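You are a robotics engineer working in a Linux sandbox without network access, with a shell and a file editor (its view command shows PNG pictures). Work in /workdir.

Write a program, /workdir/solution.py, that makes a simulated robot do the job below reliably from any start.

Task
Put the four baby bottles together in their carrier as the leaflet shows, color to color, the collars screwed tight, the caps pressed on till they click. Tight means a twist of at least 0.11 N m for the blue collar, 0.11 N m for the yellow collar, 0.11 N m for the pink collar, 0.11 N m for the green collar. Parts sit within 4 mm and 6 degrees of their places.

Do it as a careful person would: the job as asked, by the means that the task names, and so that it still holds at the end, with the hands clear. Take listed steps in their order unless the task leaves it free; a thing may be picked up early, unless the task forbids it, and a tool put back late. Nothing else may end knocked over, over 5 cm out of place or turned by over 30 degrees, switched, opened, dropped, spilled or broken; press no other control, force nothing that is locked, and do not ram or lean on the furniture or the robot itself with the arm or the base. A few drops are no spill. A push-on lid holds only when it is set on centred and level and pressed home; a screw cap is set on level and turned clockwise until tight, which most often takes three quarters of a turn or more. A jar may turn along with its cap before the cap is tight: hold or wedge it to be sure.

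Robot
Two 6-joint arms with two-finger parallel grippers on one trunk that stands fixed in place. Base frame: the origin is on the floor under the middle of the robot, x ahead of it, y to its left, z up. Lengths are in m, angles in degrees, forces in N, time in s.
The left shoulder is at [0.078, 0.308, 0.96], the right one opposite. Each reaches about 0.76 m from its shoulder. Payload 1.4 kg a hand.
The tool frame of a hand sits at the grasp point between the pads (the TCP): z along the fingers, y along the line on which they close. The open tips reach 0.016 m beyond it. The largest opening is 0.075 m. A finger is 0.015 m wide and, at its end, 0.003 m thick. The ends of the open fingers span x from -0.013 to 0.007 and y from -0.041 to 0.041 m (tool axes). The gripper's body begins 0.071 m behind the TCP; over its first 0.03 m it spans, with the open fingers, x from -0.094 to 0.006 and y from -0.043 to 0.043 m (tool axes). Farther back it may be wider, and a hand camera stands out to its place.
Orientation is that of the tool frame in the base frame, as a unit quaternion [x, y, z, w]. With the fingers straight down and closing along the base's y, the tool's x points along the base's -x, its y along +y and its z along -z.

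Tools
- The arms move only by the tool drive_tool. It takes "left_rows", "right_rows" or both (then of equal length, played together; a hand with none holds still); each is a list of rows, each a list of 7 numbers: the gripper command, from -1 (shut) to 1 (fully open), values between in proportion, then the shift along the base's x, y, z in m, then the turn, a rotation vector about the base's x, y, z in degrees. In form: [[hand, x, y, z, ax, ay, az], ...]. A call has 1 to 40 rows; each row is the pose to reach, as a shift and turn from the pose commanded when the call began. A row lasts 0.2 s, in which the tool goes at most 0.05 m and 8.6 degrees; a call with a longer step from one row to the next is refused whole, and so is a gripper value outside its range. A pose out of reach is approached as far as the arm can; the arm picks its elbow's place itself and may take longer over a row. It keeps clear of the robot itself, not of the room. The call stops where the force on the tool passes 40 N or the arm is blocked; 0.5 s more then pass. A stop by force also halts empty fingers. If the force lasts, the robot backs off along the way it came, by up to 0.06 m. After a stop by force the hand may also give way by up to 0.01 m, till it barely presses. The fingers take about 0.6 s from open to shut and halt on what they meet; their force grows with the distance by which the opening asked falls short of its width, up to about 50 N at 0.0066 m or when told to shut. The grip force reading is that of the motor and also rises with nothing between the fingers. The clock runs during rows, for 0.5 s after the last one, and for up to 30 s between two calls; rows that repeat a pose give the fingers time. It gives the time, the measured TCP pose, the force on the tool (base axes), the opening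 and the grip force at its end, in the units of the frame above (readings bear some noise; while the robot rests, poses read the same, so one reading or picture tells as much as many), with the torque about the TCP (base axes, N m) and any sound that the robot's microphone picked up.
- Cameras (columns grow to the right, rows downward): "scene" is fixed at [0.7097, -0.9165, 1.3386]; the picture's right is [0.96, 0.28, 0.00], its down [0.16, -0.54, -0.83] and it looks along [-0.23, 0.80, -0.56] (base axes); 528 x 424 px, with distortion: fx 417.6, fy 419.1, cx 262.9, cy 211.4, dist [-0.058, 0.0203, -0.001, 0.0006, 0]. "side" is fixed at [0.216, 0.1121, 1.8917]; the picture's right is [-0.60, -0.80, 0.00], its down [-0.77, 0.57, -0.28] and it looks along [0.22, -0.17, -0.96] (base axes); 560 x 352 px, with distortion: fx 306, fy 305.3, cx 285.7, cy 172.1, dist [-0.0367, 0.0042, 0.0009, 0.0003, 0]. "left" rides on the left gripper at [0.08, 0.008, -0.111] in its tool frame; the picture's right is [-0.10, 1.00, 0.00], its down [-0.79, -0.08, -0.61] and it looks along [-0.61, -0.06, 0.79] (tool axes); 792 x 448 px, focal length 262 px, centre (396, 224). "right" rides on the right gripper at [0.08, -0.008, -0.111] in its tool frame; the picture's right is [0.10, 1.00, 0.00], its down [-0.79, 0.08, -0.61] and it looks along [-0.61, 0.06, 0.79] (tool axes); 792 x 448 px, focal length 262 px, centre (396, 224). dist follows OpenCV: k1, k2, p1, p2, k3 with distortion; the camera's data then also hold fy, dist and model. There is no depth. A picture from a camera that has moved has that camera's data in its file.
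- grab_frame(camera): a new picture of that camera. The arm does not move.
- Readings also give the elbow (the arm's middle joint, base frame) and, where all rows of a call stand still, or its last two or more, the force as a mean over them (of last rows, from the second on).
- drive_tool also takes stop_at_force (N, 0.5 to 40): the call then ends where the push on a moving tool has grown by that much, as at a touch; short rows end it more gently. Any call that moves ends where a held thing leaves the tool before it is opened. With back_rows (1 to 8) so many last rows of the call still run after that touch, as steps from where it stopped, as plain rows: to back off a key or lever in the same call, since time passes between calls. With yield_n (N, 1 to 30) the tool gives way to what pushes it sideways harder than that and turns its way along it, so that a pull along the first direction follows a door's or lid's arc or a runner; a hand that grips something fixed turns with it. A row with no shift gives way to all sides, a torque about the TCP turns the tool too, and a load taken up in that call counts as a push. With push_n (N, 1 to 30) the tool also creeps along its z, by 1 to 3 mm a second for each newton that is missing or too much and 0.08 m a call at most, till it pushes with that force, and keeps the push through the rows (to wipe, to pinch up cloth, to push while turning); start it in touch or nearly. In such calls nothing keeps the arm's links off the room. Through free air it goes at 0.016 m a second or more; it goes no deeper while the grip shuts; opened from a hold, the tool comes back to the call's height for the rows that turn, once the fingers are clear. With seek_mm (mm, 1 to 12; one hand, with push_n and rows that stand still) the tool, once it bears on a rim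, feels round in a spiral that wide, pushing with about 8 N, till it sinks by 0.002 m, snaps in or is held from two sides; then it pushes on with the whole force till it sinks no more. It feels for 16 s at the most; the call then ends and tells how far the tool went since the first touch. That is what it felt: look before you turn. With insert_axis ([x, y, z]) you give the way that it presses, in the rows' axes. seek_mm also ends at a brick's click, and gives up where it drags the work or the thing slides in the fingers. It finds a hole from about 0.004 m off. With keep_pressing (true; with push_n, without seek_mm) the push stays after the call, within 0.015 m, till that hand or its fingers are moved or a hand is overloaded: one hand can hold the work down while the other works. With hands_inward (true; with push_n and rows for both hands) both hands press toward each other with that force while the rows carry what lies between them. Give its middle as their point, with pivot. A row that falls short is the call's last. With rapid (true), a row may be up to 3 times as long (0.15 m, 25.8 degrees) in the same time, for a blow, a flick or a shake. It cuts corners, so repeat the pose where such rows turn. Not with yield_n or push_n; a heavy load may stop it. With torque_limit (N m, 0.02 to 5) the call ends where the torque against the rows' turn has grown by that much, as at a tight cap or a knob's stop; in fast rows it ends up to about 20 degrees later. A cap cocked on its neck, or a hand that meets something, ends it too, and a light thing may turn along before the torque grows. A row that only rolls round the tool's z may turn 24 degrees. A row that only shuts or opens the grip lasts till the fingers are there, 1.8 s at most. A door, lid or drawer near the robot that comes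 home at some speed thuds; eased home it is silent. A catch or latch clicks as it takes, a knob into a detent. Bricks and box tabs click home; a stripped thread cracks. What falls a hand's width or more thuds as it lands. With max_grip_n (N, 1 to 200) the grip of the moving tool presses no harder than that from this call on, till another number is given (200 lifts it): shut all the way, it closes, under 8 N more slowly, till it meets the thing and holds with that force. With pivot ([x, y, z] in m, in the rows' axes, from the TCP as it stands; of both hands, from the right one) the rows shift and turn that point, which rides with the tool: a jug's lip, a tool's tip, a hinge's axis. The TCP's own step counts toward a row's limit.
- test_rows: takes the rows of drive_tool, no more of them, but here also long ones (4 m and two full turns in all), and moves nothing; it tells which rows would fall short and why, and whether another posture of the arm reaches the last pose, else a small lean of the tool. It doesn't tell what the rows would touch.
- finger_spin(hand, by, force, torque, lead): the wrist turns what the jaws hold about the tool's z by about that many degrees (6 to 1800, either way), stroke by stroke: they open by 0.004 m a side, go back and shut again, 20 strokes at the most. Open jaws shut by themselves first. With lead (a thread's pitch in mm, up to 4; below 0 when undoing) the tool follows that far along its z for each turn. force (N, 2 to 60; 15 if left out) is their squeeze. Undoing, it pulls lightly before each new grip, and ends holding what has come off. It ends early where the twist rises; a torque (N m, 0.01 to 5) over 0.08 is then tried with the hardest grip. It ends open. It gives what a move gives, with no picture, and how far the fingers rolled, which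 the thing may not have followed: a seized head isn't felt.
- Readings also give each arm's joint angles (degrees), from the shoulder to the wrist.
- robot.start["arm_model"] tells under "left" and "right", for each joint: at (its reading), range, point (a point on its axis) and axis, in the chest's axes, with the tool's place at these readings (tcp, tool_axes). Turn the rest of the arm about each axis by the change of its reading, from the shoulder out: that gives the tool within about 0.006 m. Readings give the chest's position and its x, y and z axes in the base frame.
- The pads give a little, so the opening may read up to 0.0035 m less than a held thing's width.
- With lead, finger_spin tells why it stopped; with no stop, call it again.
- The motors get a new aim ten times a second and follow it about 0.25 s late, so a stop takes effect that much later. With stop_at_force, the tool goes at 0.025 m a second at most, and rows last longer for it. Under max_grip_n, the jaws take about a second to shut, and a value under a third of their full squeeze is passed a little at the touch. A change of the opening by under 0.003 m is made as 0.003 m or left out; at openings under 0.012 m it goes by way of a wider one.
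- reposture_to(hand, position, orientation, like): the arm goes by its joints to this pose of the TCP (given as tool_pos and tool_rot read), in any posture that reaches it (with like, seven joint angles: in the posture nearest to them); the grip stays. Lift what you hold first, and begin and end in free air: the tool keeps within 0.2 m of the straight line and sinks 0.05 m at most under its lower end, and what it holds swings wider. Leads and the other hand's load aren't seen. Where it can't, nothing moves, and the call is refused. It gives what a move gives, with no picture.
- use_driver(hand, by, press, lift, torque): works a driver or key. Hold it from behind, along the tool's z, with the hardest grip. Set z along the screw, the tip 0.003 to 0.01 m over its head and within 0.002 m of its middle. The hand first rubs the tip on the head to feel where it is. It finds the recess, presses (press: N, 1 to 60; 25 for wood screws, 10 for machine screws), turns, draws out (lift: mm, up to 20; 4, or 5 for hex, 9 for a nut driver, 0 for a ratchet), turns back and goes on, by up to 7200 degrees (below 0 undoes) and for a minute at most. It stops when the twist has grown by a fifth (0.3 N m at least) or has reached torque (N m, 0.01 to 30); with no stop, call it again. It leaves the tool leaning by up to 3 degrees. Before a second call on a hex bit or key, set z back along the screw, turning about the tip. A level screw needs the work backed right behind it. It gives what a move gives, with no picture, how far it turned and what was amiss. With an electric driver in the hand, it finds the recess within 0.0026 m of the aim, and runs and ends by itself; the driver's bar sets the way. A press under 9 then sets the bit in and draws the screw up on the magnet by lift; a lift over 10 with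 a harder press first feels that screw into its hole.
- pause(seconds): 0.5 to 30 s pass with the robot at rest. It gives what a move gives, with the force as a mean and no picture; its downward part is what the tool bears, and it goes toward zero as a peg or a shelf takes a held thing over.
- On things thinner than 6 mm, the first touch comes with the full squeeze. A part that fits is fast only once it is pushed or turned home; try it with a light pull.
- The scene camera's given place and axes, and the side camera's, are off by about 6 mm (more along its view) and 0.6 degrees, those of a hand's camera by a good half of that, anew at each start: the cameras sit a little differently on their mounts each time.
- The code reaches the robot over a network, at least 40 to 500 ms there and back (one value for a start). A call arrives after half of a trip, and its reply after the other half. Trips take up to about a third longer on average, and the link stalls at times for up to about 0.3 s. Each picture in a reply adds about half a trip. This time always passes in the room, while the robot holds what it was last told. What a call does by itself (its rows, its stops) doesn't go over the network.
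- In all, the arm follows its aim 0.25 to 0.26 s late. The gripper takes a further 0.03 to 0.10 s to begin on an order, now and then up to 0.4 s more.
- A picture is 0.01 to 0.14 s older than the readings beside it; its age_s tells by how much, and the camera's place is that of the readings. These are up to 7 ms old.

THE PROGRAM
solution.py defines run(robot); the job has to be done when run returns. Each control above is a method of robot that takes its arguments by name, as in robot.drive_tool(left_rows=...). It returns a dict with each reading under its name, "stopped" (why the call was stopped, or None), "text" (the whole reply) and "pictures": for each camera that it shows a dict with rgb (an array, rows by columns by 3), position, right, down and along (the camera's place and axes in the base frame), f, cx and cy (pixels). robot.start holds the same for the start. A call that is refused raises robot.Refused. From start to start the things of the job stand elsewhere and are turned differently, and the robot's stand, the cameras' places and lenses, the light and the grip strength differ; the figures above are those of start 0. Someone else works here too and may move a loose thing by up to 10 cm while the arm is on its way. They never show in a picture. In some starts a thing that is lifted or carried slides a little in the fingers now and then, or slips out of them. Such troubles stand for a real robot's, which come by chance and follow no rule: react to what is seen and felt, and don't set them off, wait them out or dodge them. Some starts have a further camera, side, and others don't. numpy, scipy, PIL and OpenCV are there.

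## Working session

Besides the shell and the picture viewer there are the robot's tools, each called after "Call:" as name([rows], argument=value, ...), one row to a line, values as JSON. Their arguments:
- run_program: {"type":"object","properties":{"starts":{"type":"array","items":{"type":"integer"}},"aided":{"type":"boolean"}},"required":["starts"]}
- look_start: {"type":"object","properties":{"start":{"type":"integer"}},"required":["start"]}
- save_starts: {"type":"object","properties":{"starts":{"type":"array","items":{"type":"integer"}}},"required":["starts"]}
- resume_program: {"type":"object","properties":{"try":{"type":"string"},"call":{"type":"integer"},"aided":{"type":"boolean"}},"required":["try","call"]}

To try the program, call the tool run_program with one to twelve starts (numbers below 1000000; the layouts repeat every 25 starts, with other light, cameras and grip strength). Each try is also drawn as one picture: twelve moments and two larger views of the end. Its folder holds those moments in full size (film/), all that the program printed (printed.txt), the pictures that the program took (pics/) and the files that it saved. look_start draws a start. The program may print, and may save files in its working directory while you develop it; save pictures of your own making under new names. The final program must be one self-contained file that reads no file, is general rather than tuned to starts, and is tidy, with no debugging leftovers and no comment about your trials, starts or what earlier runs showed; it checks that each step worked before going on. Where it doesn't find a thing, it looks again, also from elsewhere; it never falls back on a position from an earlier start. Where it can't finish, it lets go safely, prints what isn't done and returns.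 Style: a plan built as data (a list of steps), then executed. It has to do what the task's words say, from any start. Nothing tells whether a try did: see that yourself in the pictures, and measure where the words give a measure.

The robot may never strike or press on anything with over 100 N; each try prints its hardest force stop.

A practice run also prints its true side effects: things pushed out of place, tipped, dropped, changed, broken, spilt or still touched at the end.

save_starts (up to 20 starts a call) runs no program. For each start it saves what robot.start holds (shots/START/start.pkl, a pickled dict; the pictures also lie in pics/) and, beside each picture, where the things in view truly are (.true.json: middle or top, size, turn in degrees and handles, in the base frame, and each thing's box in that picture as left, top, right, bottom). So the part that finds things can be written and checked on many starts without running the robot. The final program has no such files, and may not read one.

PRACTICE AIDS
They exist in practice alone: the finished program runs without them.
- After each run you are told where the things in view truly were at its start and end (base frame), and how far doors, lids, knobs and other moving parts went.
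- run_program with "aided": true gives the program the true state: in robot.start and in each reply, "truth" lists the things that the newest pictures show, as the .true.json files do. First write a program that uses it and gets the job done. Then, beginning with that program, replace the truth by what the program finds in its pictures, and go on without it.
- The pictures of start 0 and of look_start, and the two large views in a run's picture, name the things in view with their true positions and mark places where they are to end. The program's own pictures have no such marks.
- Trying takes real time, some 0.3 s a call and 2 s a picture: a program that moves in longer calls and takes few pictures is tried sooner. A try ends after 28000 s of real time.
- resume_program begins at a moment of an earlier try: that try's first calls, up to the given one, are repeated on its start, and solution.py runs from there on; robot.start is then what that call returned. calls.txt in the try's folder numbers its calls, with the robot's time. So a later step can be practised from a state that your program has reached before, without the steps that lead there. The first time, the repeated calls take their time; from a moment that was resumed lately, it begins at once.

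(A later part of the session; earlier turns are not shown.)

```bash
cd /workdir && cat src/k_run.py && cat src/i_world.py
```

```text
# ---------------------------------------------------------------- the plan

@dataclass(frozen=True)
class Step:
    """A skill of Hands and what it is used on."""
    action: str
    kind: str
    colour: str = ""

    def __str__(self):
        return " ".join(filter(None, (self.action, "the", self.colour, self.kind)))


# The leaflet's order. Within one kind of part the colours may come in any order.
PLAN = [
    Step("explore", "workplace"),
    Step("fetch", "carrier"),
    *(Step("put", kind, colour) for kind in ("bottle", "tube", "nipple") for colour in COLOURS),
    *(Step(action, "collar", colour) for colour in COLOURS for action in ("put", "screw")),
    *(Step(action, "cap", colour) for colour in COLOURS for action in ("put", "press")),
    Step("inspect", "bottles"),
]
TRIES = 9
MISHAPS = 40


class Job:
    """Takes the steps in their order; one that fails is tried again after the others of its kind."""

    def __init__(self, robot):
        self.hands = Hands(robot)
        self.taken, self.failures, self.cramped = set(), Counter(), Counter()

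    def is_done(self, step):
        """Steps on a bottle count as done only as long as their part is known to be in place."""
        if not step.colour:
            return step in self.taken
        part = self.hands.world.stacks[step.colour][PARTS.index(step.kind):][:1]
        return bool(part) and (step.action == "put" or part[0] in self.hands.world.fast)

    def next_step(self):
        due, colours = [], set()
        for step in PLAN:
            if not self.is_done(step) and step.colour not in colours:
                colours |= {step.colour} - {""}
                if self.failures[step] < TRIES:
                    due.append(step)
                elif step.action == "explore":
                    return None
        return min((step for step in due if step.kind == due[0].kind), key=self.failures.__getitem__, default=None)

    def work(self):
        hands, tangled, unsure = self.hands, False, False
        while self.failures.total() < MISHAPS:
            step = None
            try:
                if tangled:
                    hands.get_clear()
                if unsure and PLAN[0] in self.taken:
                    hands.world.review(hands.survey())
                tangled = unsure = False
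                if not (step := self.next_step()):
                    return
                hands.margin = MARGINS[min(self.cramped[step], len(MARGINS) - 1)]
                getattr(hands, step.action)(step.kind, step.colour)
                self.taken.add(step)
            except Failed as trouble:
                print(f"Could not {step or 'recover'}: {trouble}.")
                self.failures[step] += 1
                self.cramped[step] += isinstance(trouble, Cramped)
                if hands.out and not isinstance(trouble, Cramped):
                    hands.out.shunned.append(hands.goal)
                tangled = True
                unsure |= not isinstance(trouble, Hindered) or any(arm.load for arm in hands.arms)

    def finish(self):
        """Let go, take the hands out of the way and tell what is not done."""
        for action in (self.hands.get_clear, self.hands.park):
            with suppress(Failed):
                action()
        undone = [str(step) for step in PLAN if not self.is_done(step)]
        print("Not done: " + "; ".join(undone) + "." if undone else "All four bottles are put together.")


def run(robot):
    job = Job(robot)
    job.work()
    job.finish()


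# ---------------------------------------------------------------- the workplace

TABLE_HEIGHT = 0.74
SEARCH_BOX = np.array([[0.12, -0.66, TABLE_HEIGHT], [0.86, 0.86, TABLE_HEIGHT + 0.136]])
SEARCH_ORDER = (("carrier", "cap"), ("board", "bottle"), ("collar", "tube"), ("nipple",))
PLAIN = {"tube": "teal", "nipple": "beige"}
# Over the bottle's foot (mm): where each part comes to rest, and where it ends once it is screwed or pressed home.
SEATS = {"bottle": (0, 0), "tube": (18.4, 18.4), "nipple": (120, 120), "collar": (113, 107), "cap": (122, 120)}
# How far over its seat a part is clear of the others, and how far over it the last look is taken (mm).
DEPTHS = {"bottle": (34, 34), "tube": (107, 32), "nipple": (20, 19), "collar": (57, 15), "cap": (48, 12)}
WELL_FLOOR = 4 * MM
SEEN = 0.33
FEW_EDGES = 60


class Workplace(Scene):
    """Knows where the things are, and keeps that up to date from pictures."""

    def __init__(self, arms):
        super().__init__(arms, TABLE_HEIGHT)
        self.carrier, self.boards = Thing("carrier", "white"), [Thing("board", "wood"), Thing("board", "wood")]
        self.parts = [Thing(kind, PLAIN.get(kind, colour)) for kind in PARTS for colour in COLOURS]
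        self.things = [self.carrier, *self.boards, *self.parts]
        self.stacks, self.fast = {colour: [] for colour in COLOURS}, set()
        self.floor = self.tabletop = self.cluttered = None

    def seat(self, kind, colour, home=False):
        """Where a part goes in the bottle of a colour."""
        below, depth = self.stacks[colour][:PARTS.index(kind)], DEPTHS[kind][0] * MM
        if kind == "bottle":
            return Spot(shift(*self.carrier.shape.places[COLOURS.index(colour)] + WELL_FLOOR * UP), [self.carrier], depth)
        return Spot(shift(z=SEATS[kind][home] * MM), below + [self.carrier], depth)

    def spot_of(self, thing):
        """Where a thing lies: in the open, or on one of the bottles."""
        for stack in self.stacks.values():
            if stack and thing not in stack and np.hypot(*(thing.middle - stack[0].middle)[:2]) < 0.02:
                return Spot(invert(stack[0].pose) @ thing.pose, stack + [self.carrier])
        return Spot(thing.pose)

    def loose(self, kind, colour):
        """The parts that could go into the bottle of a colour next."""
        return [part for part in self.parts if part.kind == kind and part.colour == PLAIN.get(kind, colour)
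                and not any(part in stack for stack in self.stacks.values())]

    def riders(self, thing):
        if thing is self.carrier:
            return [part for stack in self.stacks.values() for part in stack]
        return next((stack[1:] for stack in self.stacks.values() if stack[:1] == [thing]), [])

    def move(self, thing, pose):
        for rider in self.riders(thing):
            rider.pose = rigid(pose @ invert(thing.pose) @ rider.pose)
        thing.pose = rigid(pose)

    def ground_under(self, points):
        """The height of the table or a board under points."""
        ground = np.full(len(points), self.table)
        for board in self.boards:
            if board.pose is not None:
                over = (np.abs(apply(invert(board.pose), points)[:, :2]) < board.shape.half[:2]).all(1)
                ground[over] += 2 * board.shape.half[2]
        return ground

    def height_of(self, thing, pose):
        """How far a thing at a pose would float over the ground."""
        points = apply(pose, thing.shape.surface(3 * MM)[0])
        return (points[:, 2] - self.ground_under(points)).min() if thing.kind in PARTS else pose[2, 3] - self.table

    def grounded(self, thing):
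        """A thing's pose, put right by how it can rest: set down if it nearly does, and straight on flat ground."""
        pose, middle = thing.pose, shift(*thing.shape.middle)
        points = apply(pose, thing.shape.surface(6 * MM)[0])
        propped = thing.kind in PARTS and (np.ptp(self.ground_under(points)) > 0
                                           or self.distances(points, self.standing(thing))[0].min() < 2 * MM)
        change = min((tilt * DEG - thing.tilt for tilt in (0, LYING.get(thing.kind, 0), 180)), key=abs)
        if abs(change) * thing.shape.reach < (1.5 if propped else 12) * MM:
            pose = nudged(pose @ middle, rotvec=change * unit(np.cross(UP, pose[:3, 2]))) @ invert(middle)
        height = self.height_of(thing, pose)
        return nudged(pose, -height * UP) if -0.012 < height < (0.004 if propped else 0.008) else pose

    def on_floor(self, picture, points):
        """The values of a map of the floor at points."""
        cells = np.round((points[..., :2] - self.floor[0, 0, :2]) / Votes.CELL).astype(int)
        return picture[cells[..., 1].clip(0, picture.shape[0] - 1), cells[..., 0].clip(0, picture.shape[1] - 1)]

    def floor_room(self, mover, boards=False):
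        """Maps of the distance to the nearest thing, and to the nearest edge of the table or a board."""
        things, edges = np.ones_like(self.tabletop), cv2.erode(self.tabletop, np.ones((5, 5)))
        things[(np.abs(self.floor[..., :2]) < PLATFORM[:2] + 0.03).all(-1) | self.cluttered] = 0
        for thing in self.standing(mover, *self.riders(mover)):
            points = apply(thing.pose, thing.shape.surface(6 * MM)[0])
            outline = cv2.convexHull(np.round((points - self.floor[0, 0])[:, :2] / Votes.CELL).astype(np.int32))
            if thing.kind == "board":
                cv2.drawContours(edges, [outline], 0, 0, cv2.FILLED if boards else 1)
            else:
                cv2.fillConvexPoly(things, outline, 0)
        return [cv2.distanceTransform(free, cv2.DIST_L2, 5) * Votes.CELL for free in (things, edges)]

    def learn_room(self, views, points):
        """Note the tabletop, the leaflet and whatever else stands about, from the first survey."""
        for arm in self.arms:
            arm.palette = learn_palette([view for view in views if view.arm is arm], self.table)
        votes = Votes(views, SEARCH_BOX[0], SEARCH_BOX[1] - 0.132 * UP)
        bare = cv2.morphologyEx(np.uint8(votes.share[TABLE, 0] > 55), cv2.MORPH_OPEN, np.ones((4, 4)))
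        self.floor = votes.floor
        self.tabletop = cv2.fillConvexPoly(np.zeros_like(bare), cv2.convexHull(cv2.findNonZero(bare)), 1)
        self.locate(views)
        self.things.append(leaflet_among(points, self.table, views))
        apart, ground = self.distances(points, self.standing())
        for arm in self.arms:
            apart = np.minimum(apart, KDTree(arm_balls(arm.root, arm.parked, FULL_OPEN)[0]).query(points)[0] - 0.06)
        points = points[(apart > 0.025) & (ground > 0.02) & (points[:, 0] > PLATFORM[0] + 0.03)]
        crowded = KDTree(points).query_ball_point(points, 0.05, return_length=True) >= 4
        self.clutter = KDTree(np.r_[points[crowded], np.zeros((1, 3))])
        self.cluttered = self.clutter.query(self.floor + 0.03 * UP, distance_upper_bound=0.04)[0] < 1

    def hints(self, thing):
        """Poses off the ground at which a part may be."""
        pegs = [peg.pose for peg in self.standing() if peg.kind == "peg" and thing.kind == "tube"]
        return pegs + [self.seat(thing.kind, colour).pose for colour, stack in self.stacks.items()
                       if PARTS[len(stack):][:1] == (thing.kind,) and self.carrier.pose is not None]

    def find(self, things, votes, effort):
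        """Search for things that look alike; those that are not borne out stay lost."""
        allowed = cv2.dilate(self.tabletop, np.ones((11, 11))) > 0
        trials = [replace(thing) for thing in things]
        search(trials, votes, self.standing(*things, *self.riders(things[0])), allowed, self.hints(things[0]), effort)
        for thing, trial in zip(things, trials):
            if trial.pose is not None and trial.worth > (SURE if thing.kind in PARTS and effort == 1 else 0.2):
                thing.pose = trial.pose if thing.pose is None else thing.pose
                self.move(thing, trial.pose)
                self.move(thing, self.grounded(thing))

    def locate(self, views):
        """Search the views for the things whose places are not known."""
        for effort, kinds in product((1, 3), SEARCH_ORDER):
            lost = [thing for thing in self.things if thing.pose is None and thing.kind in kinds]
            votes = Votes(views, *SEARCH_BOX, self.standing()) if lost else None
            for _, alike in groupby(lost, key=str):
                alike = list(alike)
                self.find(alike, votes, effort)
                if alike[0].kind == "board" and alike[0].pose is not None:
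                    self.things = [thing for thing in self.things if thing.kind != "peg"]
                    self.things += pegs_on([b for b in self.boards if b.pose is not None], views, self.standing())

    def review(self, views):
        """Check the known things against new views, and search for those that are gone."""
        if self.carrier.pose is not None:
            worth, pose = polished(self.carrier, self.carrier.pose, views, self.standing())
            if worth > 0.2:
                self.move(self.carrier, pose)
                self.move(self.carrier, self.grounded(self.carrier))
            else:
                self.find([self.carrier], Votes(views, *SEARCH_BOX), 3)
        for colour, stack in self.stacks.items():
            while stack and not self.sits(stack[-1], colour, views, 1.5):
                stack.pop()
        for thing in self.standing(self.carrier, *self.riders(self.carrier)):
            if thing.kind in (*PARTS, "board"):
                worth, thing.pose = polished(thing, thing.pose, views, self.standing())
                thing.pose = self.grounded(thing) if worth > (0.3 if thing.kind in PARTS else 0.2) else None
        self.locate(views)
        for kind, (colour, stack) in product(PARTS, self.stacks.items()):
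            if len(stack) == PARTS.index(kind) and self.carrier.pose is not None:
                seat = self.seat(kind, colour).pose
                stack += [part for part in self.loose(kind, colour) if part.pose is not None
                          and np.linalg.norm((part.pose - seat)[:3, 3]) < 0.01 and self.sits(part, colour, views)][:1]
        self.fast &= set(self.riders(self.carrier))

    def fit(self, thing, views, leeway, moves):
        """The best fit of a thing with its riders; if the first is poor, more set out from other poses."""
        others = self.standing() + [arm.load for arm in self.arms if arm.load]
        riders, middle, best, worth = self.riders(thing), shift(*thing.shape.middle), None, -np.inf
        others = [other for other in others if other is not thing and other not in riders]
        for move in [np.zeros(6), *moves]:
            motion = nudged(thing.pose @ middle, move[:3], move[3:]) @ invert(thing.pose @ middle)
            members = [replace(member, pose=motion @ member.pose) for member in [thing, *riders]]
            fit = fit_edges(members[0], views, others, leeway, 4, 9, members[1:])
            fit.support *= fit.edges / (fit.edges + 8)
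            distance = np.linalg.norm(apply(fit.pose, thing.shape.middle) - thing.middle)
            doubt = min(distance / (7 * MM), 1) / np.sqrt(fit.edges + 1)
            if fit.support - doubt > worth + 0.02:
                best, worth = fit, fit.support - doubt
            if best.support > (0.6 if thing.kind == "tube" else 0.5):
                break
        return best

    def shown(self, thing, views):
        """How many edge points of a thing and its riders the views would show."""
        others = self.standing() + [arm.load for arm in self.arms if arm.load]
        return sum(len(joint_contour(view, thing, self.riders(thing), others)[0]) for view in views)

    def sight(self, thing, views):
        """Correct a standing thing's pose from near views, unless they show too little of it."""
        if self.shown(thing, views) < FEW_EDGES:
            return False
        upright, middle = thing.tilt < 2.5 * DEG, shift(*thing.shape.middle)
        if upright:
            self.move(thing, nudged(thing.pose @ middle, rotvec=np.cross(thing.pose[:3, 2], UP)) @ invert(middle))
        tilt = (0.3 if upright else 2.5) * DEG
        moves = [[size * np.cos(angle), size * np.sin(angle), 0, 0, 0, 0]
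                 for size in (3.5 * MM, 7 * MM) for angle in np.arange(6) * 60 * DEG + 150 * size]
        fit = self.fit(thing, views, [2.5 * MM, 2.5 * MM, 1 * MM, tilt, tilt, 2.5 * DEG], moves)
        if fit.support < SEEN:
            raise Failed(f"the {thing} is not where it was")
        self.move(thing, fit.pose)
        return True

    def sight_load(self, arm, view):
        """Correct how a hand holds its load, which may have slid or swung between the pads."""
        axes = np.kron(np.eye(2), view.tool[:3, :3])
        leeway = axes @ np.diag([3 * MM, 1 * MM, 3 * MM, 2 * DEG, 6 * DEG, 2 * DEG]) ** 2 @ axes.T
        arm.load.pose = view.tool @ arm.hold
        lever = apply(arm.hold, arm.load.shape.middle)
        slips = np.random.default_rng(0).normal(0, np.geomspace(0.5, 4, 90)[:, None] * [3 * MM, 3 * MM, 7 * DEG])
        moves = [axes @ np.r_[[x, 0, z] + np.cross([0, swing, 0], lever), 0, swing, 0] for x, z, swing in slips]
        fit = self.fit(arm.load, [view], leeway, moves)
        if fit.support < SEEN:
            raise Failed(f"the {arm.load} does not show in the fingers as it should")
        arm.load.pose, arm.hold = fit.pose, invert(view.tool) @ fit.pose

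    def sits(self, part, colour, views, leniency=1.0):
        """Whether the views show a part on its seat; if so, it is taken to be just there."""
        low, high = SEATS[part.kind][1] * MM, SEATS[part.kind][part in self.fast] * MM
        base = self.seat(part.kind, colour).base[0]
        with suppress(Failed):
            self.sight(base, best_views(base, views, self.standing(*self.riders(base)), 4))
        seat, others = self.seat(part.kind, colour, True).pose, self.standing(part)
        trials = [replace(part, pose=seat @ shift(z=rise)) for rise in np.arange(0, high - low + MM, 3 * MM)]
        views = best_views(trials[0], views, others, 6)
        fit = max((fit_edges(trial, views, others, [2 * MM] * 3 + [3 * DEG] * 3, 3, 9) for trial in trials),
                  key=attrgetter("support"))
        miss = apply(invert(seat) @ fit.pose, part.shape.middle) - part.shape.middle
        rise = np.clip(miss[2], 0, high - low)
        error = max(np.abs(miss - rise * UP).max() / (3 * MM), angle_between(fit.pose[:3, 2], seat[:3, 2]) / (5 * DEG))
        if fit.edges < FEW_EDGES or fit.support * leniency < SEEN or error > leniency:
            return False
        part.pose = seat @ shift(*miss[:2] * (part.kind == "bottle"), rise)
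        return True

    def viewpoints(self, arm, thing):
        """Poses from which a hand's camera sees a thing well, the handiest first, each from a new side."""
        heading = np.arctan2(*(thing.middle - arm.root[:3, 3])[1::-1]) / DEG
        poses = np.array([tool_pose((0, 0, 0), heading + swing, lean, roll)
                          for swing, lean, roll in product((0, -40, 40), (10, 30, 50), (0, -50, 50))])
        cameras = poses @ arm.mount
        rays = cameras[:, :3, :3] @ unit([0, -0.35, 1])
        poses[:, :3, 3] = thing.middle - (0.22 + thing.shape.reach) * rays - cameras[:, :3, 3]
        q, costs = reach_costs(self, arm, poses, 4 * MM)
        costs += np.where(self.travel_room(arm, q, FULL_OPEN) > 0.015, np.abs(rays[:, 2] + 0.7), np.inf)
        points = apply(thing.pose, thing.shape.surface(thing.shape.reach / 2)[0])
        for k in np.flatnonzero(np.isfinite(costs)):
            eye = (poses[k] @ arm.mount)[:3, 3]
            costs[k] += 4 * sum(blocked(other, eye, points, 0).mean() for other in self.standing(thing)
                                if other.kind in PARTS and other not in self.riders(thing))
        while np.isfinite(costs).any():
            yield poses[costs.argmin()]
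            costs[rays @ rays[costs.argmin()] > np.cos(25 * DEG)] = np.inf
```

```bash
cd /workdir && cat src/a_base.py src/b_arm.py
```

```text
"""Assemble four baby bottles in their carrier with two arms and their hand cameras."""

from collections import Counter
from contextlib import suppress
from dataclasses import dataclass, field, replace
from functools import cache
from itertools import combinations, groupby, islice, product
from operator import attrgetter, itemgetter

import cv2
import numpy as np
from scipy.cluster.hierarchy import DisjointSet
from scipy.linalg import block_diag
from scipy.ndimage import gaussian_filter
from scipy.spatial import ConvexHull, KDTree
from scipy.spatial.transform import Rotation

cv2.setNumThreads(1)

MM = 0.001
DEG = np.pi / 180
UP = np.array([0.0, 0.0, 1.0])


class Failed(Exception):
    """A step did not work, and things may not be where they were."""


class Hindered(Failed):
    """A step cannot be done as planned; nothing was disturbed."""


class Cramped(Hindered):
    """No plan for a step leaves as much room as was asked for."""


# ---------------------------------------------------------------- poses (4 x 4, batched)

def unit(v):
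    v = np.asarray(v, float)
    return v / np.maximum(np.linalg.norm(v, axis=-1, keepdims=True), 1e-12)


def shift(x=0.0, y=0.0, z=0.0):
    x, y, z = np.broadcast_arrays(x, y, z)
    pose = np.tile(np.eye(4), x.shape + (1, 1))
    pose[..., 0, 3], pose[..., 1, 3], pose[..., 2, 3] = x, y, z
    return pose


def turn(axis, angle):
    """Rotation about the coordinate axis 0, 1 or 2."""
    angle = np.asarray(angle, float)
    pose = np.tile(np.eye(4), angle.shape + (1, 1))
    i, j = (axis + 1) % 3, (axis + 2) % 3
    pose[..., i, i] = pose[..., j, j] = np.cos(angle)
    pose[..., j, i] = np.sin(angle)
    pose[..., i, j] = -np.sin(angle)
    return pose


def pose_of(position, rotvec=(0.0, 0.0, 0.0)):
    pose = np.eye(4)
    pose[:3, :3] = Rotation.from_rotvec(rotvec).as_matrix()
    pose[:3, 3] = position
    return pose


def invert(pose):
    out = np.array(pose)
    out[..., :3, :3] = np.swapaxes(pose[..., :3, :3], -1, -2)
    out[..., :3, 3] = -np.einsum("...ij,...j->...i", out[..., :3, :3], pose[..., :3, 3])
    return out


def apply(pose, points):
    return points @ np.swapaxes(pose[..., :3, :3], -1, -2) + (
        pose[:3, 3] if pose.ndim == 2 else pose[..., None, :3, 3])


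def rotvec_of(matrix):
    return Rotation.from_matrix(matrix[..., :3, :3]).as_rotvec()


def rigid(pose):
    """The pose, rid of the rounding errors that products of poses gather."""
    return pose_of(pose[:3, 3], rotvec_of(pose))


def nudged(pose, move=(0.0, 0.0, 0.0), rotvec=(0.0, 0.0, 0.0)):
    """The pose shifted, and turned about its own origin, in base axes."""
    out = pose.copy()
    out[:3, :3] = Rotation.from_rotvec(rotvec).as_matrix() @ pose[:3, :3]
    out[:3, 3] += move
    return out


def angle_between(a, b):
    return float(np.arccos(np.clip(unit(a) @ unit(b), -1, 1)))


def skew(v):
    return np.cross(np.eye(3), v[..., None, :])


def tool_pose(position, yaw, pitch=0.0, roll=0.0):
    """Fingers down, then leaning by pitch toward the heading yaw, then rolled (degrees)."""
    return shift(*position) @ turn(2, yaw * DEG) @ turn(1, np.pi - pitch * DEG) @ turn(2, roll * DEG)


# ---------------------------------------------------------------- arm kinematics

JOINT_AXES = (2, 1, 1, 1, 0, 2)
LINKS = np.array([[0.02, 0, 0], [0, 0, 0.264], [-0.06, 0, 0.245], [0, 0, 0.074], [0, 0, 0],
                  [0.044, 0, 0.1663]])
JOINT_LOW = np.array([-148, -88, 2, -88, -88, -118]) * DEG
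JOINT_HIGH = np.array([148, 118, 175, 88, 88, 118]) * DEG
LEAST_BEND = 20 * DEG
JOINT_STIFFNESS = np.array([80, 80, 80, 10, 10, 10])
LINK_MASS = (0.0, 1.2, 1.0, 0.45, 0.35, 0.7)
JOINT_FLEX = np.array([0, 0.053, 0.118, 0.278, 0.68, 0.1]) * DEG
JOINT_PLAY = np.array([0, 0.195, 0, 0.062, 0.025, 0.054]) * DEG
JOINT_LASH = np.array([0.116, 0.047, 0.066, 0.056, 0.05, 0.03]) * DEG


def chain(root, q):
    """Frames of the six joints and of the tool, shape (..., 7, 4, 4)."""
    pose, frames = root, []
    for j, axis in enumerate(JOINT_AXES):
        pose = pose @ turn(axis, q[..., j])
        frames.append(pose)
        pose = pose @ shift(*LINKS[j])
    return np.stack(frames + [pose], axis=-3)


def forward(root, q):
    return chain(root, q)[..., 6, :, :]


def joint_lines(root, q):
    """Points and directions of the joint axes."""
    frames = chain(root, q)
    axes = np.stack([frames[..., j, :3, axis] for j, axis in enumerate(JOINT_AXES)], axis=-2)
    return frames[..., :6, :3, 3], axes


def inverse(root, pose):
    """Joint angles for tool poses, and how far they stay inside their ranges (< 0: no solution)."""
    pose = invert(root) @ pose
    wrist = pose[..., :3, 3] - pose[..., :3, :3] @ LINKS[5]
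    q0 = np.arctan2(wrist[..., 1], wrist[..., 0])
    rest = turn(2, -q0) @ pose
    pitch = (np.arctan2(rest[..., 0, 2], rest[..., 2, 2]) + np.pi / 4) % (2 * np.pi) - np.pi / 4
    out = np.hypot(wrist[..., 0], wrist[..., 1]) - LINKS[0, 0] - LINKS[3, 2] * np.sin(pitch)
    up = wrist[..., 2] - LINKS[3, 2] * np.cos(pitch)
    upper, lower = np.linalg.norm(LINKS[1]), np.linalg.norm(LINKS[2])
    cosine = (out ** 2 + up ** 2 - upper ** 2 - lower ** 2) / (2 * upper * lower)
    bend = np.arccos(np.clip(cosine, -1, 1))
    q1 = np.arctan2(out, up) - np.arctan2(lower * np.sin(bend), upper + lower * np.cos(bend))
    q2 = bend + np.arctan2(-LINKS[2, 0], LINKS[2, 2])
    q = np.stack([q0, q1, q2, pitch - q1 - q2, np.arcsin(np.clip(-rest[..., 1, 2], -1, 1)),
                  np.arctan2(rest[..., 1, 0], rest[..., 1, 1])], axis=-1)
    room = np.minimum(q - JOINT_LOW, JOINT_HIGH - q).min(-1)
    return q, np.minimum(room, (bend - LEAST_BEND) / 2.5 + np.minimum(1 - cosine, 0))


def gravity_sag(root, q):
    """How far the joints give under the arm's own weight, unseen by the motors."""
    frames = chain(root, q)
    points, axes = joint_lines(root, q)
    middles = (frames[..., :6, :3, 3] + frames[..., 1:, :3, 3]) / 2
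    torque = np.zeros(q.shape)
    for link, mass in enumerate(LINK_MASS):
        moment = np.cross(middles[..., link:link + 1, :] - points, -9.81 * mass * UP)
        torque += (moment * axes).sum(-1) * (np.arange(6) <= link)
    return JOINT_FLEX * torque + JOINT_PLAY * np.tanh(torque / 0.03)


# ---------------------------------------------------------------- one arm with its camera

FULL_OPEN = 0.075
CAMERA_PLACE = np.array([0.08045, 0.0079, -0.11075])
FOOT_LEAN = -0.83 * DEG
FRICTION_LAG = np.array([0.28, 0.65, 0.6, 0.38, 0.36, 0.38]) * DEG


@dataclass
class View:
    """A hand camera's picture, with the joint angles (less their offsets) and the camera's pose."""
    arm: "Arm"
    rgb: np.ndarray
    focal: float
    centre: np.ndarray
    angles: np.ndarray
    opening: float
    pose: np.ndarray = None
    cache: dict = field(default_factory=dict)

    def project(self, points):
        local = apply(invert(self.pose), points)
        return local[..., :2] / np.maximum(local[..., 2:], 1e-3) * self.focal + self.centre

    def rays(self, pixels):
        flat = (pixels - self.centre) / self.focal
        return unit(np.concatenate([flat, np.ones_like(flat[..., :1])], -1) @ self.pose[:3, :3].T)

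    @property
    def eye(self):
        return self.pose[:3, 3]

    @property
    def tool(self):
        return self.pose @ invert(self.arm.mount)


def grip_for(opening):
    return 2 * opening / FULL_OPEN - 1


def camera_pose(picture):
    axes = np.array([picture["right"], picture["down"], picture["along"]]).T
    return pose_of(picture["position"], rotvec_of(axes))


class Arm:
    """Moves an arm through true joint angles, making up for offsets, sag and friction."""

    def __init__(self, robot, name):
        self.robot, self.name = robot, name
        self.side = 1 if name == "left" else -1
        model = robot.start["arm_model"][name]
        chest = np.round(robot.start["chest position"], 3)
        self.nominal_root = pose_of(chest + [*model["point"][0][:2], model["point"][1][2]])
        self.middle = np.array([0.42, 0.3 * self.side, 0.85])
        reading = inverse(self.nominal_root, tool_pose(self.middle, 0))[0]
        self.middle_angles = reading + gravity_sag(self.nominal_root, reading)
        self.grip, self.heard, self.shunned, self.astray = 1.0, "", [], False
        self.load = self.hold = self.width = None
        self.note(robot.start)
        self.command = self.reading.copy()
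        tool = pose_of(robot.start[name + "_tool_pos"], rotvec_of(np.array(model["tool_axes"]).T))
        camera = camera_pose(robot.start["pictures"][name])
        self.nominal_mount = invert(tool) @ camera
        self.nominal_mount[:3, 3] = CAMERA_PLACE * [1, self.side, 1]
        self.camera_slip = (tool @ self.nominal_mount)[:3, 3] - camera[:3, 3]
        self.set_errors(np.zeros(18))
        self.lag = np.stack([np.zeros(6), FRICTION_LAG], 1)
        self.lag_spread = np.tile(np.diag([0.3 * DEG, 0.12 * DEG]) ** 2, (6, 1, 1))

    def set_errors(self, errors):
        """Joint offsets, shift and turn of the camera, shift and turn of the arm's foot.

        In the middle of the workspace the tool's position reads right but for the foot's shift."""
        self.offset = errors[:6].copy()
        self.mount = self.nominal_mount @ pose_of(errors[6:9], errors[9:12])
        root = nudged(self.nominal_root, rotvec=errors[15:] + [0, FOOT_LEAN, 0])
        miss = self.middle - forward(root, self.middle_angles + self.offset)[:3, 3]
        self.root = nudged(root, miss + errors[12:15])

    def note(self, reply):
        """Take over the readings of a reply."""
        angles = np.delete(reply[self.name + "_joint angles"], 2) - np.array([0, 0, 0, 0, 90, 0])
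        coarse = angles * DEG * [-self.side, 1, 1, 1, -self.side, -self.side]
        pose = forward(self.nominal_root, coarse)
        pose[:3, 3] = reply[self.name + "_tool_pos"]
        fine = inverse(self.nominal_root, pose)[0]
        self.reading = fine if np.abs(fine - coarse).max() < 0.3 * DEG else coarse
        self.opening = reply[self.name + "_gripper_width"]
        self.force = np.array(reply[self.name + "_ft_force"])
        self.moment = np.array(reply[self.name + "_moment"])
        self.reply = reply

    @property
    def q(self):
        """The true joint angles."""
        return (self.reading + self.offset + gravity_sag(self.root, self.reading)
                - JOINT_LASH * self.friction_state())

    @property
    def pose(self):
        return forward(self.root, self.q)

    @property
    def clicked(self):
        return "snap" in self.heard or "click" in self.heard

    @property
    def parked(self):
        return self.solve(tool_pose((0.25, 0.42 * self.side, 0.98), 15 * self.side))[0]

    def solve(self, pose):
        """True joint angles for tool poses, and the room that they and their readings leave."""
        q, room = inverse(self.root, pose)
        reading = q - self.offset
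        limits = np.minimum(reading - JOINT_LOW, JOINT_HIGH - reading).min(-1) - 1.5 * DEG
        return q, np.min([room, limits, inverse(self.nominal_root, pose)[1]], 0)

    def camera_at(self, angles):
        return forward(self.root, angles + self.offset) @ self.mount

    def look(self):
        picture = self.robot.grab_frame(camera=self.name)["pictures"][self.name]
        tool = nudged(camera_pose(picture), self.camera_slip) @ invert(self.nominal_mount)
        reading = inverse(self.nominal_root, tool)[0]
        if np.abs(reading - self.reading).max() < 3 * DEG:
            self.reading = reading
        centre = np.array([picture["cx"], picture["cy"]]) - 0.5
        return View(self, np.asarray(picture["rgb"]), picture["f"], centre, self.q - self.offset,
                    self.opening, self.pose @ self.mount)

    def send(self, commands, grips=None, **options):
        """Play commanded joint angles as rows."""
        grips = np.broadcast_to(self.grip if grips is None else grips, len(commands))
        commands = np.clip(commands, JOINT_LOW + 0.8 * DEG, JOINT_HIGH - 0.8 * DEG)
        poses = forward(self.nominal_root, commands)
        first = 0
        while first < len(poses):
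            base = forward(self.nominal_root, self.command)
            part = poses[first:first + 40]
            turns = rotvec_of(part @ invert(base))
            wide = np.flatnonzero(np.linalg.norm(turns, axis=1) > 165 * DEG)
            count = wide[0] if len(wide) else len(part)
            rows = np.c_[grips[first:first + count], part[:count, :3, 3] - base[:3, 3],
                         turns[:count] / DEG]
            try:
                self.note(self.robot.drive_tool(**{self.name + "_rows": rows.tolist()}, **options))
            except self.robot.Refused as refusal:
                raise Hindered(f"a move was refused: {refusal}") from refusal
            first += count
            self.command, self.grip = np.array(commands[first - 1]), float(rows[-1, 0])
            sound = self.reply.get("heard") or ""
            self.heard += sound
            if self.reply["stopped"] or "out of reach" in self.reply["text"]:
                self.command, self.astray = self.reading + self.lag[:, 0], True
                raise Failed(self.reply["stopped"]) if self.reply["stopped"] else Hindered("a move fell short")
            if "thud" in sound:
                raise Failed("something fell")

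    def resync(self):
        """Give the command outright: rows are relative to it, and a broken-off move leaves it in doubt."""
        pose = forward(self.nominal_root, self.command)
        with suppress(self.robot.Refused):
            self.note(self.robot.reposture_to(
                hand=self.name, position=pose[:3, 3].tolist(), like=list(self.reply[self.name + "_joint angles"]),
                orientation=Rotation.from_matrix(pose[:3, :3]).as_quat().tolist()))
            self.astray = False

    def open_to(self, opening):
        """Take the strain off the arm and set the fingers."""
        eased = self.reading + self.lag[:, 0]
        rows = self.spaced([eased, eased])
        self.send(rows + [eased], [self.grip] * len(rows) + [grip_for(opening)])

    def shut(self, force):
        self.send([self.command] * 3, -1, max_grip_n=force)

    def friction_state(self):
        """Where each command lies in its joint's dead band, from -1 to 1."""
        return np.clip((self.command - self.reading - self.lag[:, 0]) / self.lag[:, 1], -1, 1)

    def paced(self, path, speed):
        """Sample a joint path row by row, easing in and out."""
        path = np.asarray(path)
        fine = np.concatenate([np.linspace(a, b, 12, endpoint=False)
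                               for a, b in zip(path[:-1], path[1:])] + [path[-1:]])
        poses = forward(self.root, fine)
        metres = np.linalg.norm(np.diff(poses[:, :3, 3], axis=0), axis=1)
        radians = np.linalg.norm(rotvec_of(poses[1:] @ invert(poses[:-1])), axis=1)
        joints = np.abs(np.diff(fine, axis=0)).max(1)
        rows = np.max([metres / 0.04, radians / (6.8 * DEG), joints / (11 * DEG)], 0) / speed
        ways = unit(np.diff(fine, axis=0))
        bends = np.linalg.norm(np.diff(ways, axis=0), axis=1) * np.minimum(12 * np.minimum(rows[1:], rows[:-1]), 1)
        rows += 0.6 * min(speed, 1) * (np.r_[bends, 0] + np.r_[0, bends])
        along = np.r_[0, np.cumsum(rows + 1e-9)]
        count = int(np.ceil(along[-1] + 1.0))
        weights = np.minimum(1, 0.4 * np.minimum(np.arange(count) + 1.5, count - np.arange(count)))
        while along[-1] > weights.sum():
            weights = np.insert(weights, len(weights) // 2, 1.0)
        marks = np.cumsum(weights) / weights.sum() * along[-1]
        return np.stack([np.interp(marks, along, fine[:, j]) for j in range(6)], 1)

    def follow(self, path, speed=1.0, opening=None, learn=True):
        """Go through true joint angles; each command leads its joint by the friction's lag."""
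        wanted = self.paced([self.q, *path], speed)
        wanted = wanted - self.offset - gravity_sag(self.root, wanted)
        state, commands = self.friction_state(), []
        before = self.reading - JOINT_LASH * state
        run = np.zeros(6)
        for angles in wanted:
            step = angles - before
            state = np.clip(state + step / (0.08 * DEG), -1, 1)
            run = np.where(run * step >= 0, run + step, step)
            commands.append(angles + self.lag[:, 0] + (self.lag[:, 1] + JOINT_LASH) * state)
            before = angles
        rows = self.spaced(commands + commands[-1:])
        late = np.arange(len(rows)) >= min(3, len(rows) - 4)
        self.send(rows, np.where(late, self.grip if opening is None else grip_for(opening), self.grip))
        if learn:
            self.learn_lag(np.where(np.abs(run) > 0.4 * DEG, state, 0), np.abs(wanted[-1] - wanted[0]).max())

    def give(self, q, forces):
        """How far the commands must lie beyond the soft joints for the tool to push with forces (base axes)."""
        points, axes = joint_lines(self.root, q)
        levers = forward(self.root, q)[:, None, :3, 3] - points
        return (np.cross(axes, levers) * np.reshape(forces, (-1, 1, 3))).sum(-1) * (1 / JOINT_STIFFNESS + JOINT_FLEX)

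    def bear(self, poses, forces):
        """Go through poses in contact, one a row, pushing with forces."""
        q = self.solve(poses)[0]
        state, leads, give = np.zeros(6), [], self.give(q, forces)
        for step in np.diff(q, axis=0, prepend=q[:1]):
            state = np.clip(state + step / (0.08 * DEG), -1, 1)
            leads.append(self.lag[:, 0] + self.lag[:, 1] * state)
        try:
            self.send(self.spaced(q - self.offset - gravity_sag(self.root, q) + leads + give))
        except Hindered:
            self.command = self.command + self.astray * self.give(self.q[None], -self.force)[0]
            raise

    def spaced(self, commands):
        """Split steps that are too long for one row."""
        out, before = [], self.command
        for command in commands:
            a, b = forward(self.root, np.array([before, command]))
            parts = max(np.linalg.norm(b[:3, 3] - a[:3, 3]) / 0.049,
                        np.linalg.norm(rotvec_of(b @ invert(a))) / (8.4 * DEG))
            parts = 1 if parts <= 1 else int(np.ceil(parts * 1.2))
            out += list(np.linspace(before, command, parts + 1)[1:])
            before = command
        return out

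    def learn_lag(self, direction, travel):
        """Kalman update of each joint's bias and friction from where it came to rest."""
        seen = self.command - self.reading
        for j in range(6):
            self.lag_spread[j] += np.diag([0.12 * DEG, 0.04 * DEG]) ** 2 * min(2, 0.15 + 3 * travel)
            h = np.array([1.0, direction[j]])
            miss = seen[j] - self.lag[j] @ h
            if abs(direction[j]) == 1 and abs(miss) < 2.5 * DEG:
                gain = self.lag_spread[j] @ h / (h @ self.lag_spread[j] @ h + (0.06 * DEG) ** 2)
                self.lag[j] += gain * miss
                self.lag_spread[j] -= np.outer(gain, h @ self.lag_spread[j])
        self.lag[:, 1] = np.clip(self.lag[:, 1], 0.4 * FRICTION_LAG, 2.2 * FRICTION_LAG)

    def line(self, goal, start=None):
        """Joint path of a straight move of the tool."""
        start = self.pose if start is None else start
        move, spin = goal[:3, 3] - start[:3, 3], rotvec_of(goal @ invert(start))
        count = int(max(np.linalg.norm(move) / 0.015, np.linalg.norm(spin) / (5 * DEG))) + 1
        poses = np.array([nudged(start, move * t, spin * t) for t in np.arange(1, count + 1) / count])
        path, room = self.solve(poses)
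        if room.min() < -1.5 * DEG:
            raise Hindered("a straight move leaves the arm's reach")
        return list(path)

    def slide(self, goal, speed=0.5, **options):
        self.follow(self.line(goal), speed, **options)

    def settle(self, goal, tolerance=0.7 * MM, tries=4, onward=None):
        """Come to rest on a pose: joints that are off take a short run-up to break their friction."""
        target = self.solve(goal)[0]
        points, axes = joint_lines(self.root, target)
        levers = np.linalg.norm(np.cross(axes, goal[:3, 3] - points), axis=1) + 0.03
        heading = np.zeros(6) if onward is None else self.solve(onward)[0] - target
        for _ in range(tries):
            miss = target - self.q
            error = (goal[:3, 3] - self.pose[:3, 3]) * [1, 1, 0.5]
            if np.linalg.norm(error) < tolerance and np.abs(miss).max() < 0.6 * DEG:
                break
            off = np.abs(miss) * levers > 0.35 * tolerance
            way = np.sign(np.where(np.abs(heading) > 0.3 * DEG, heading, miss))
            run_up = np.where(off & (miss * way < 0.6 * DEG), target - way * 0.6 * DEG, self.q)
            final = np.where(off, target, self.q)
            self.rows_through([run_up, (run_up + 3 * final) / 4, final], np.where(off, way, 0))
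        return goal[:3, 3] - self.pose[:3, 3]

    def rows_through(self, path, way):
        """One row for each set of angles; the joints with a way end moving that way."""
        wanted = np.array(path) - self.offset - gravity_sag(self.root, np.array(path))
        first = np.where(np.abs(wanted[0] - self.reading) > 0.02 * DEG,
                         np.sign(wanted[0] - self.reading), way)
        commands = [np.where(way == 0, self.command, angles + self.lag[:, 0] + self.lag[:, 1] * lead)
                    for angles, lead in zip(wanted, [first] + [way] * len(path))]
        self.send(self.spaced(commands[:1] + commands + commands[-1:]))
        self.learn_lag(way, 0.0)
```

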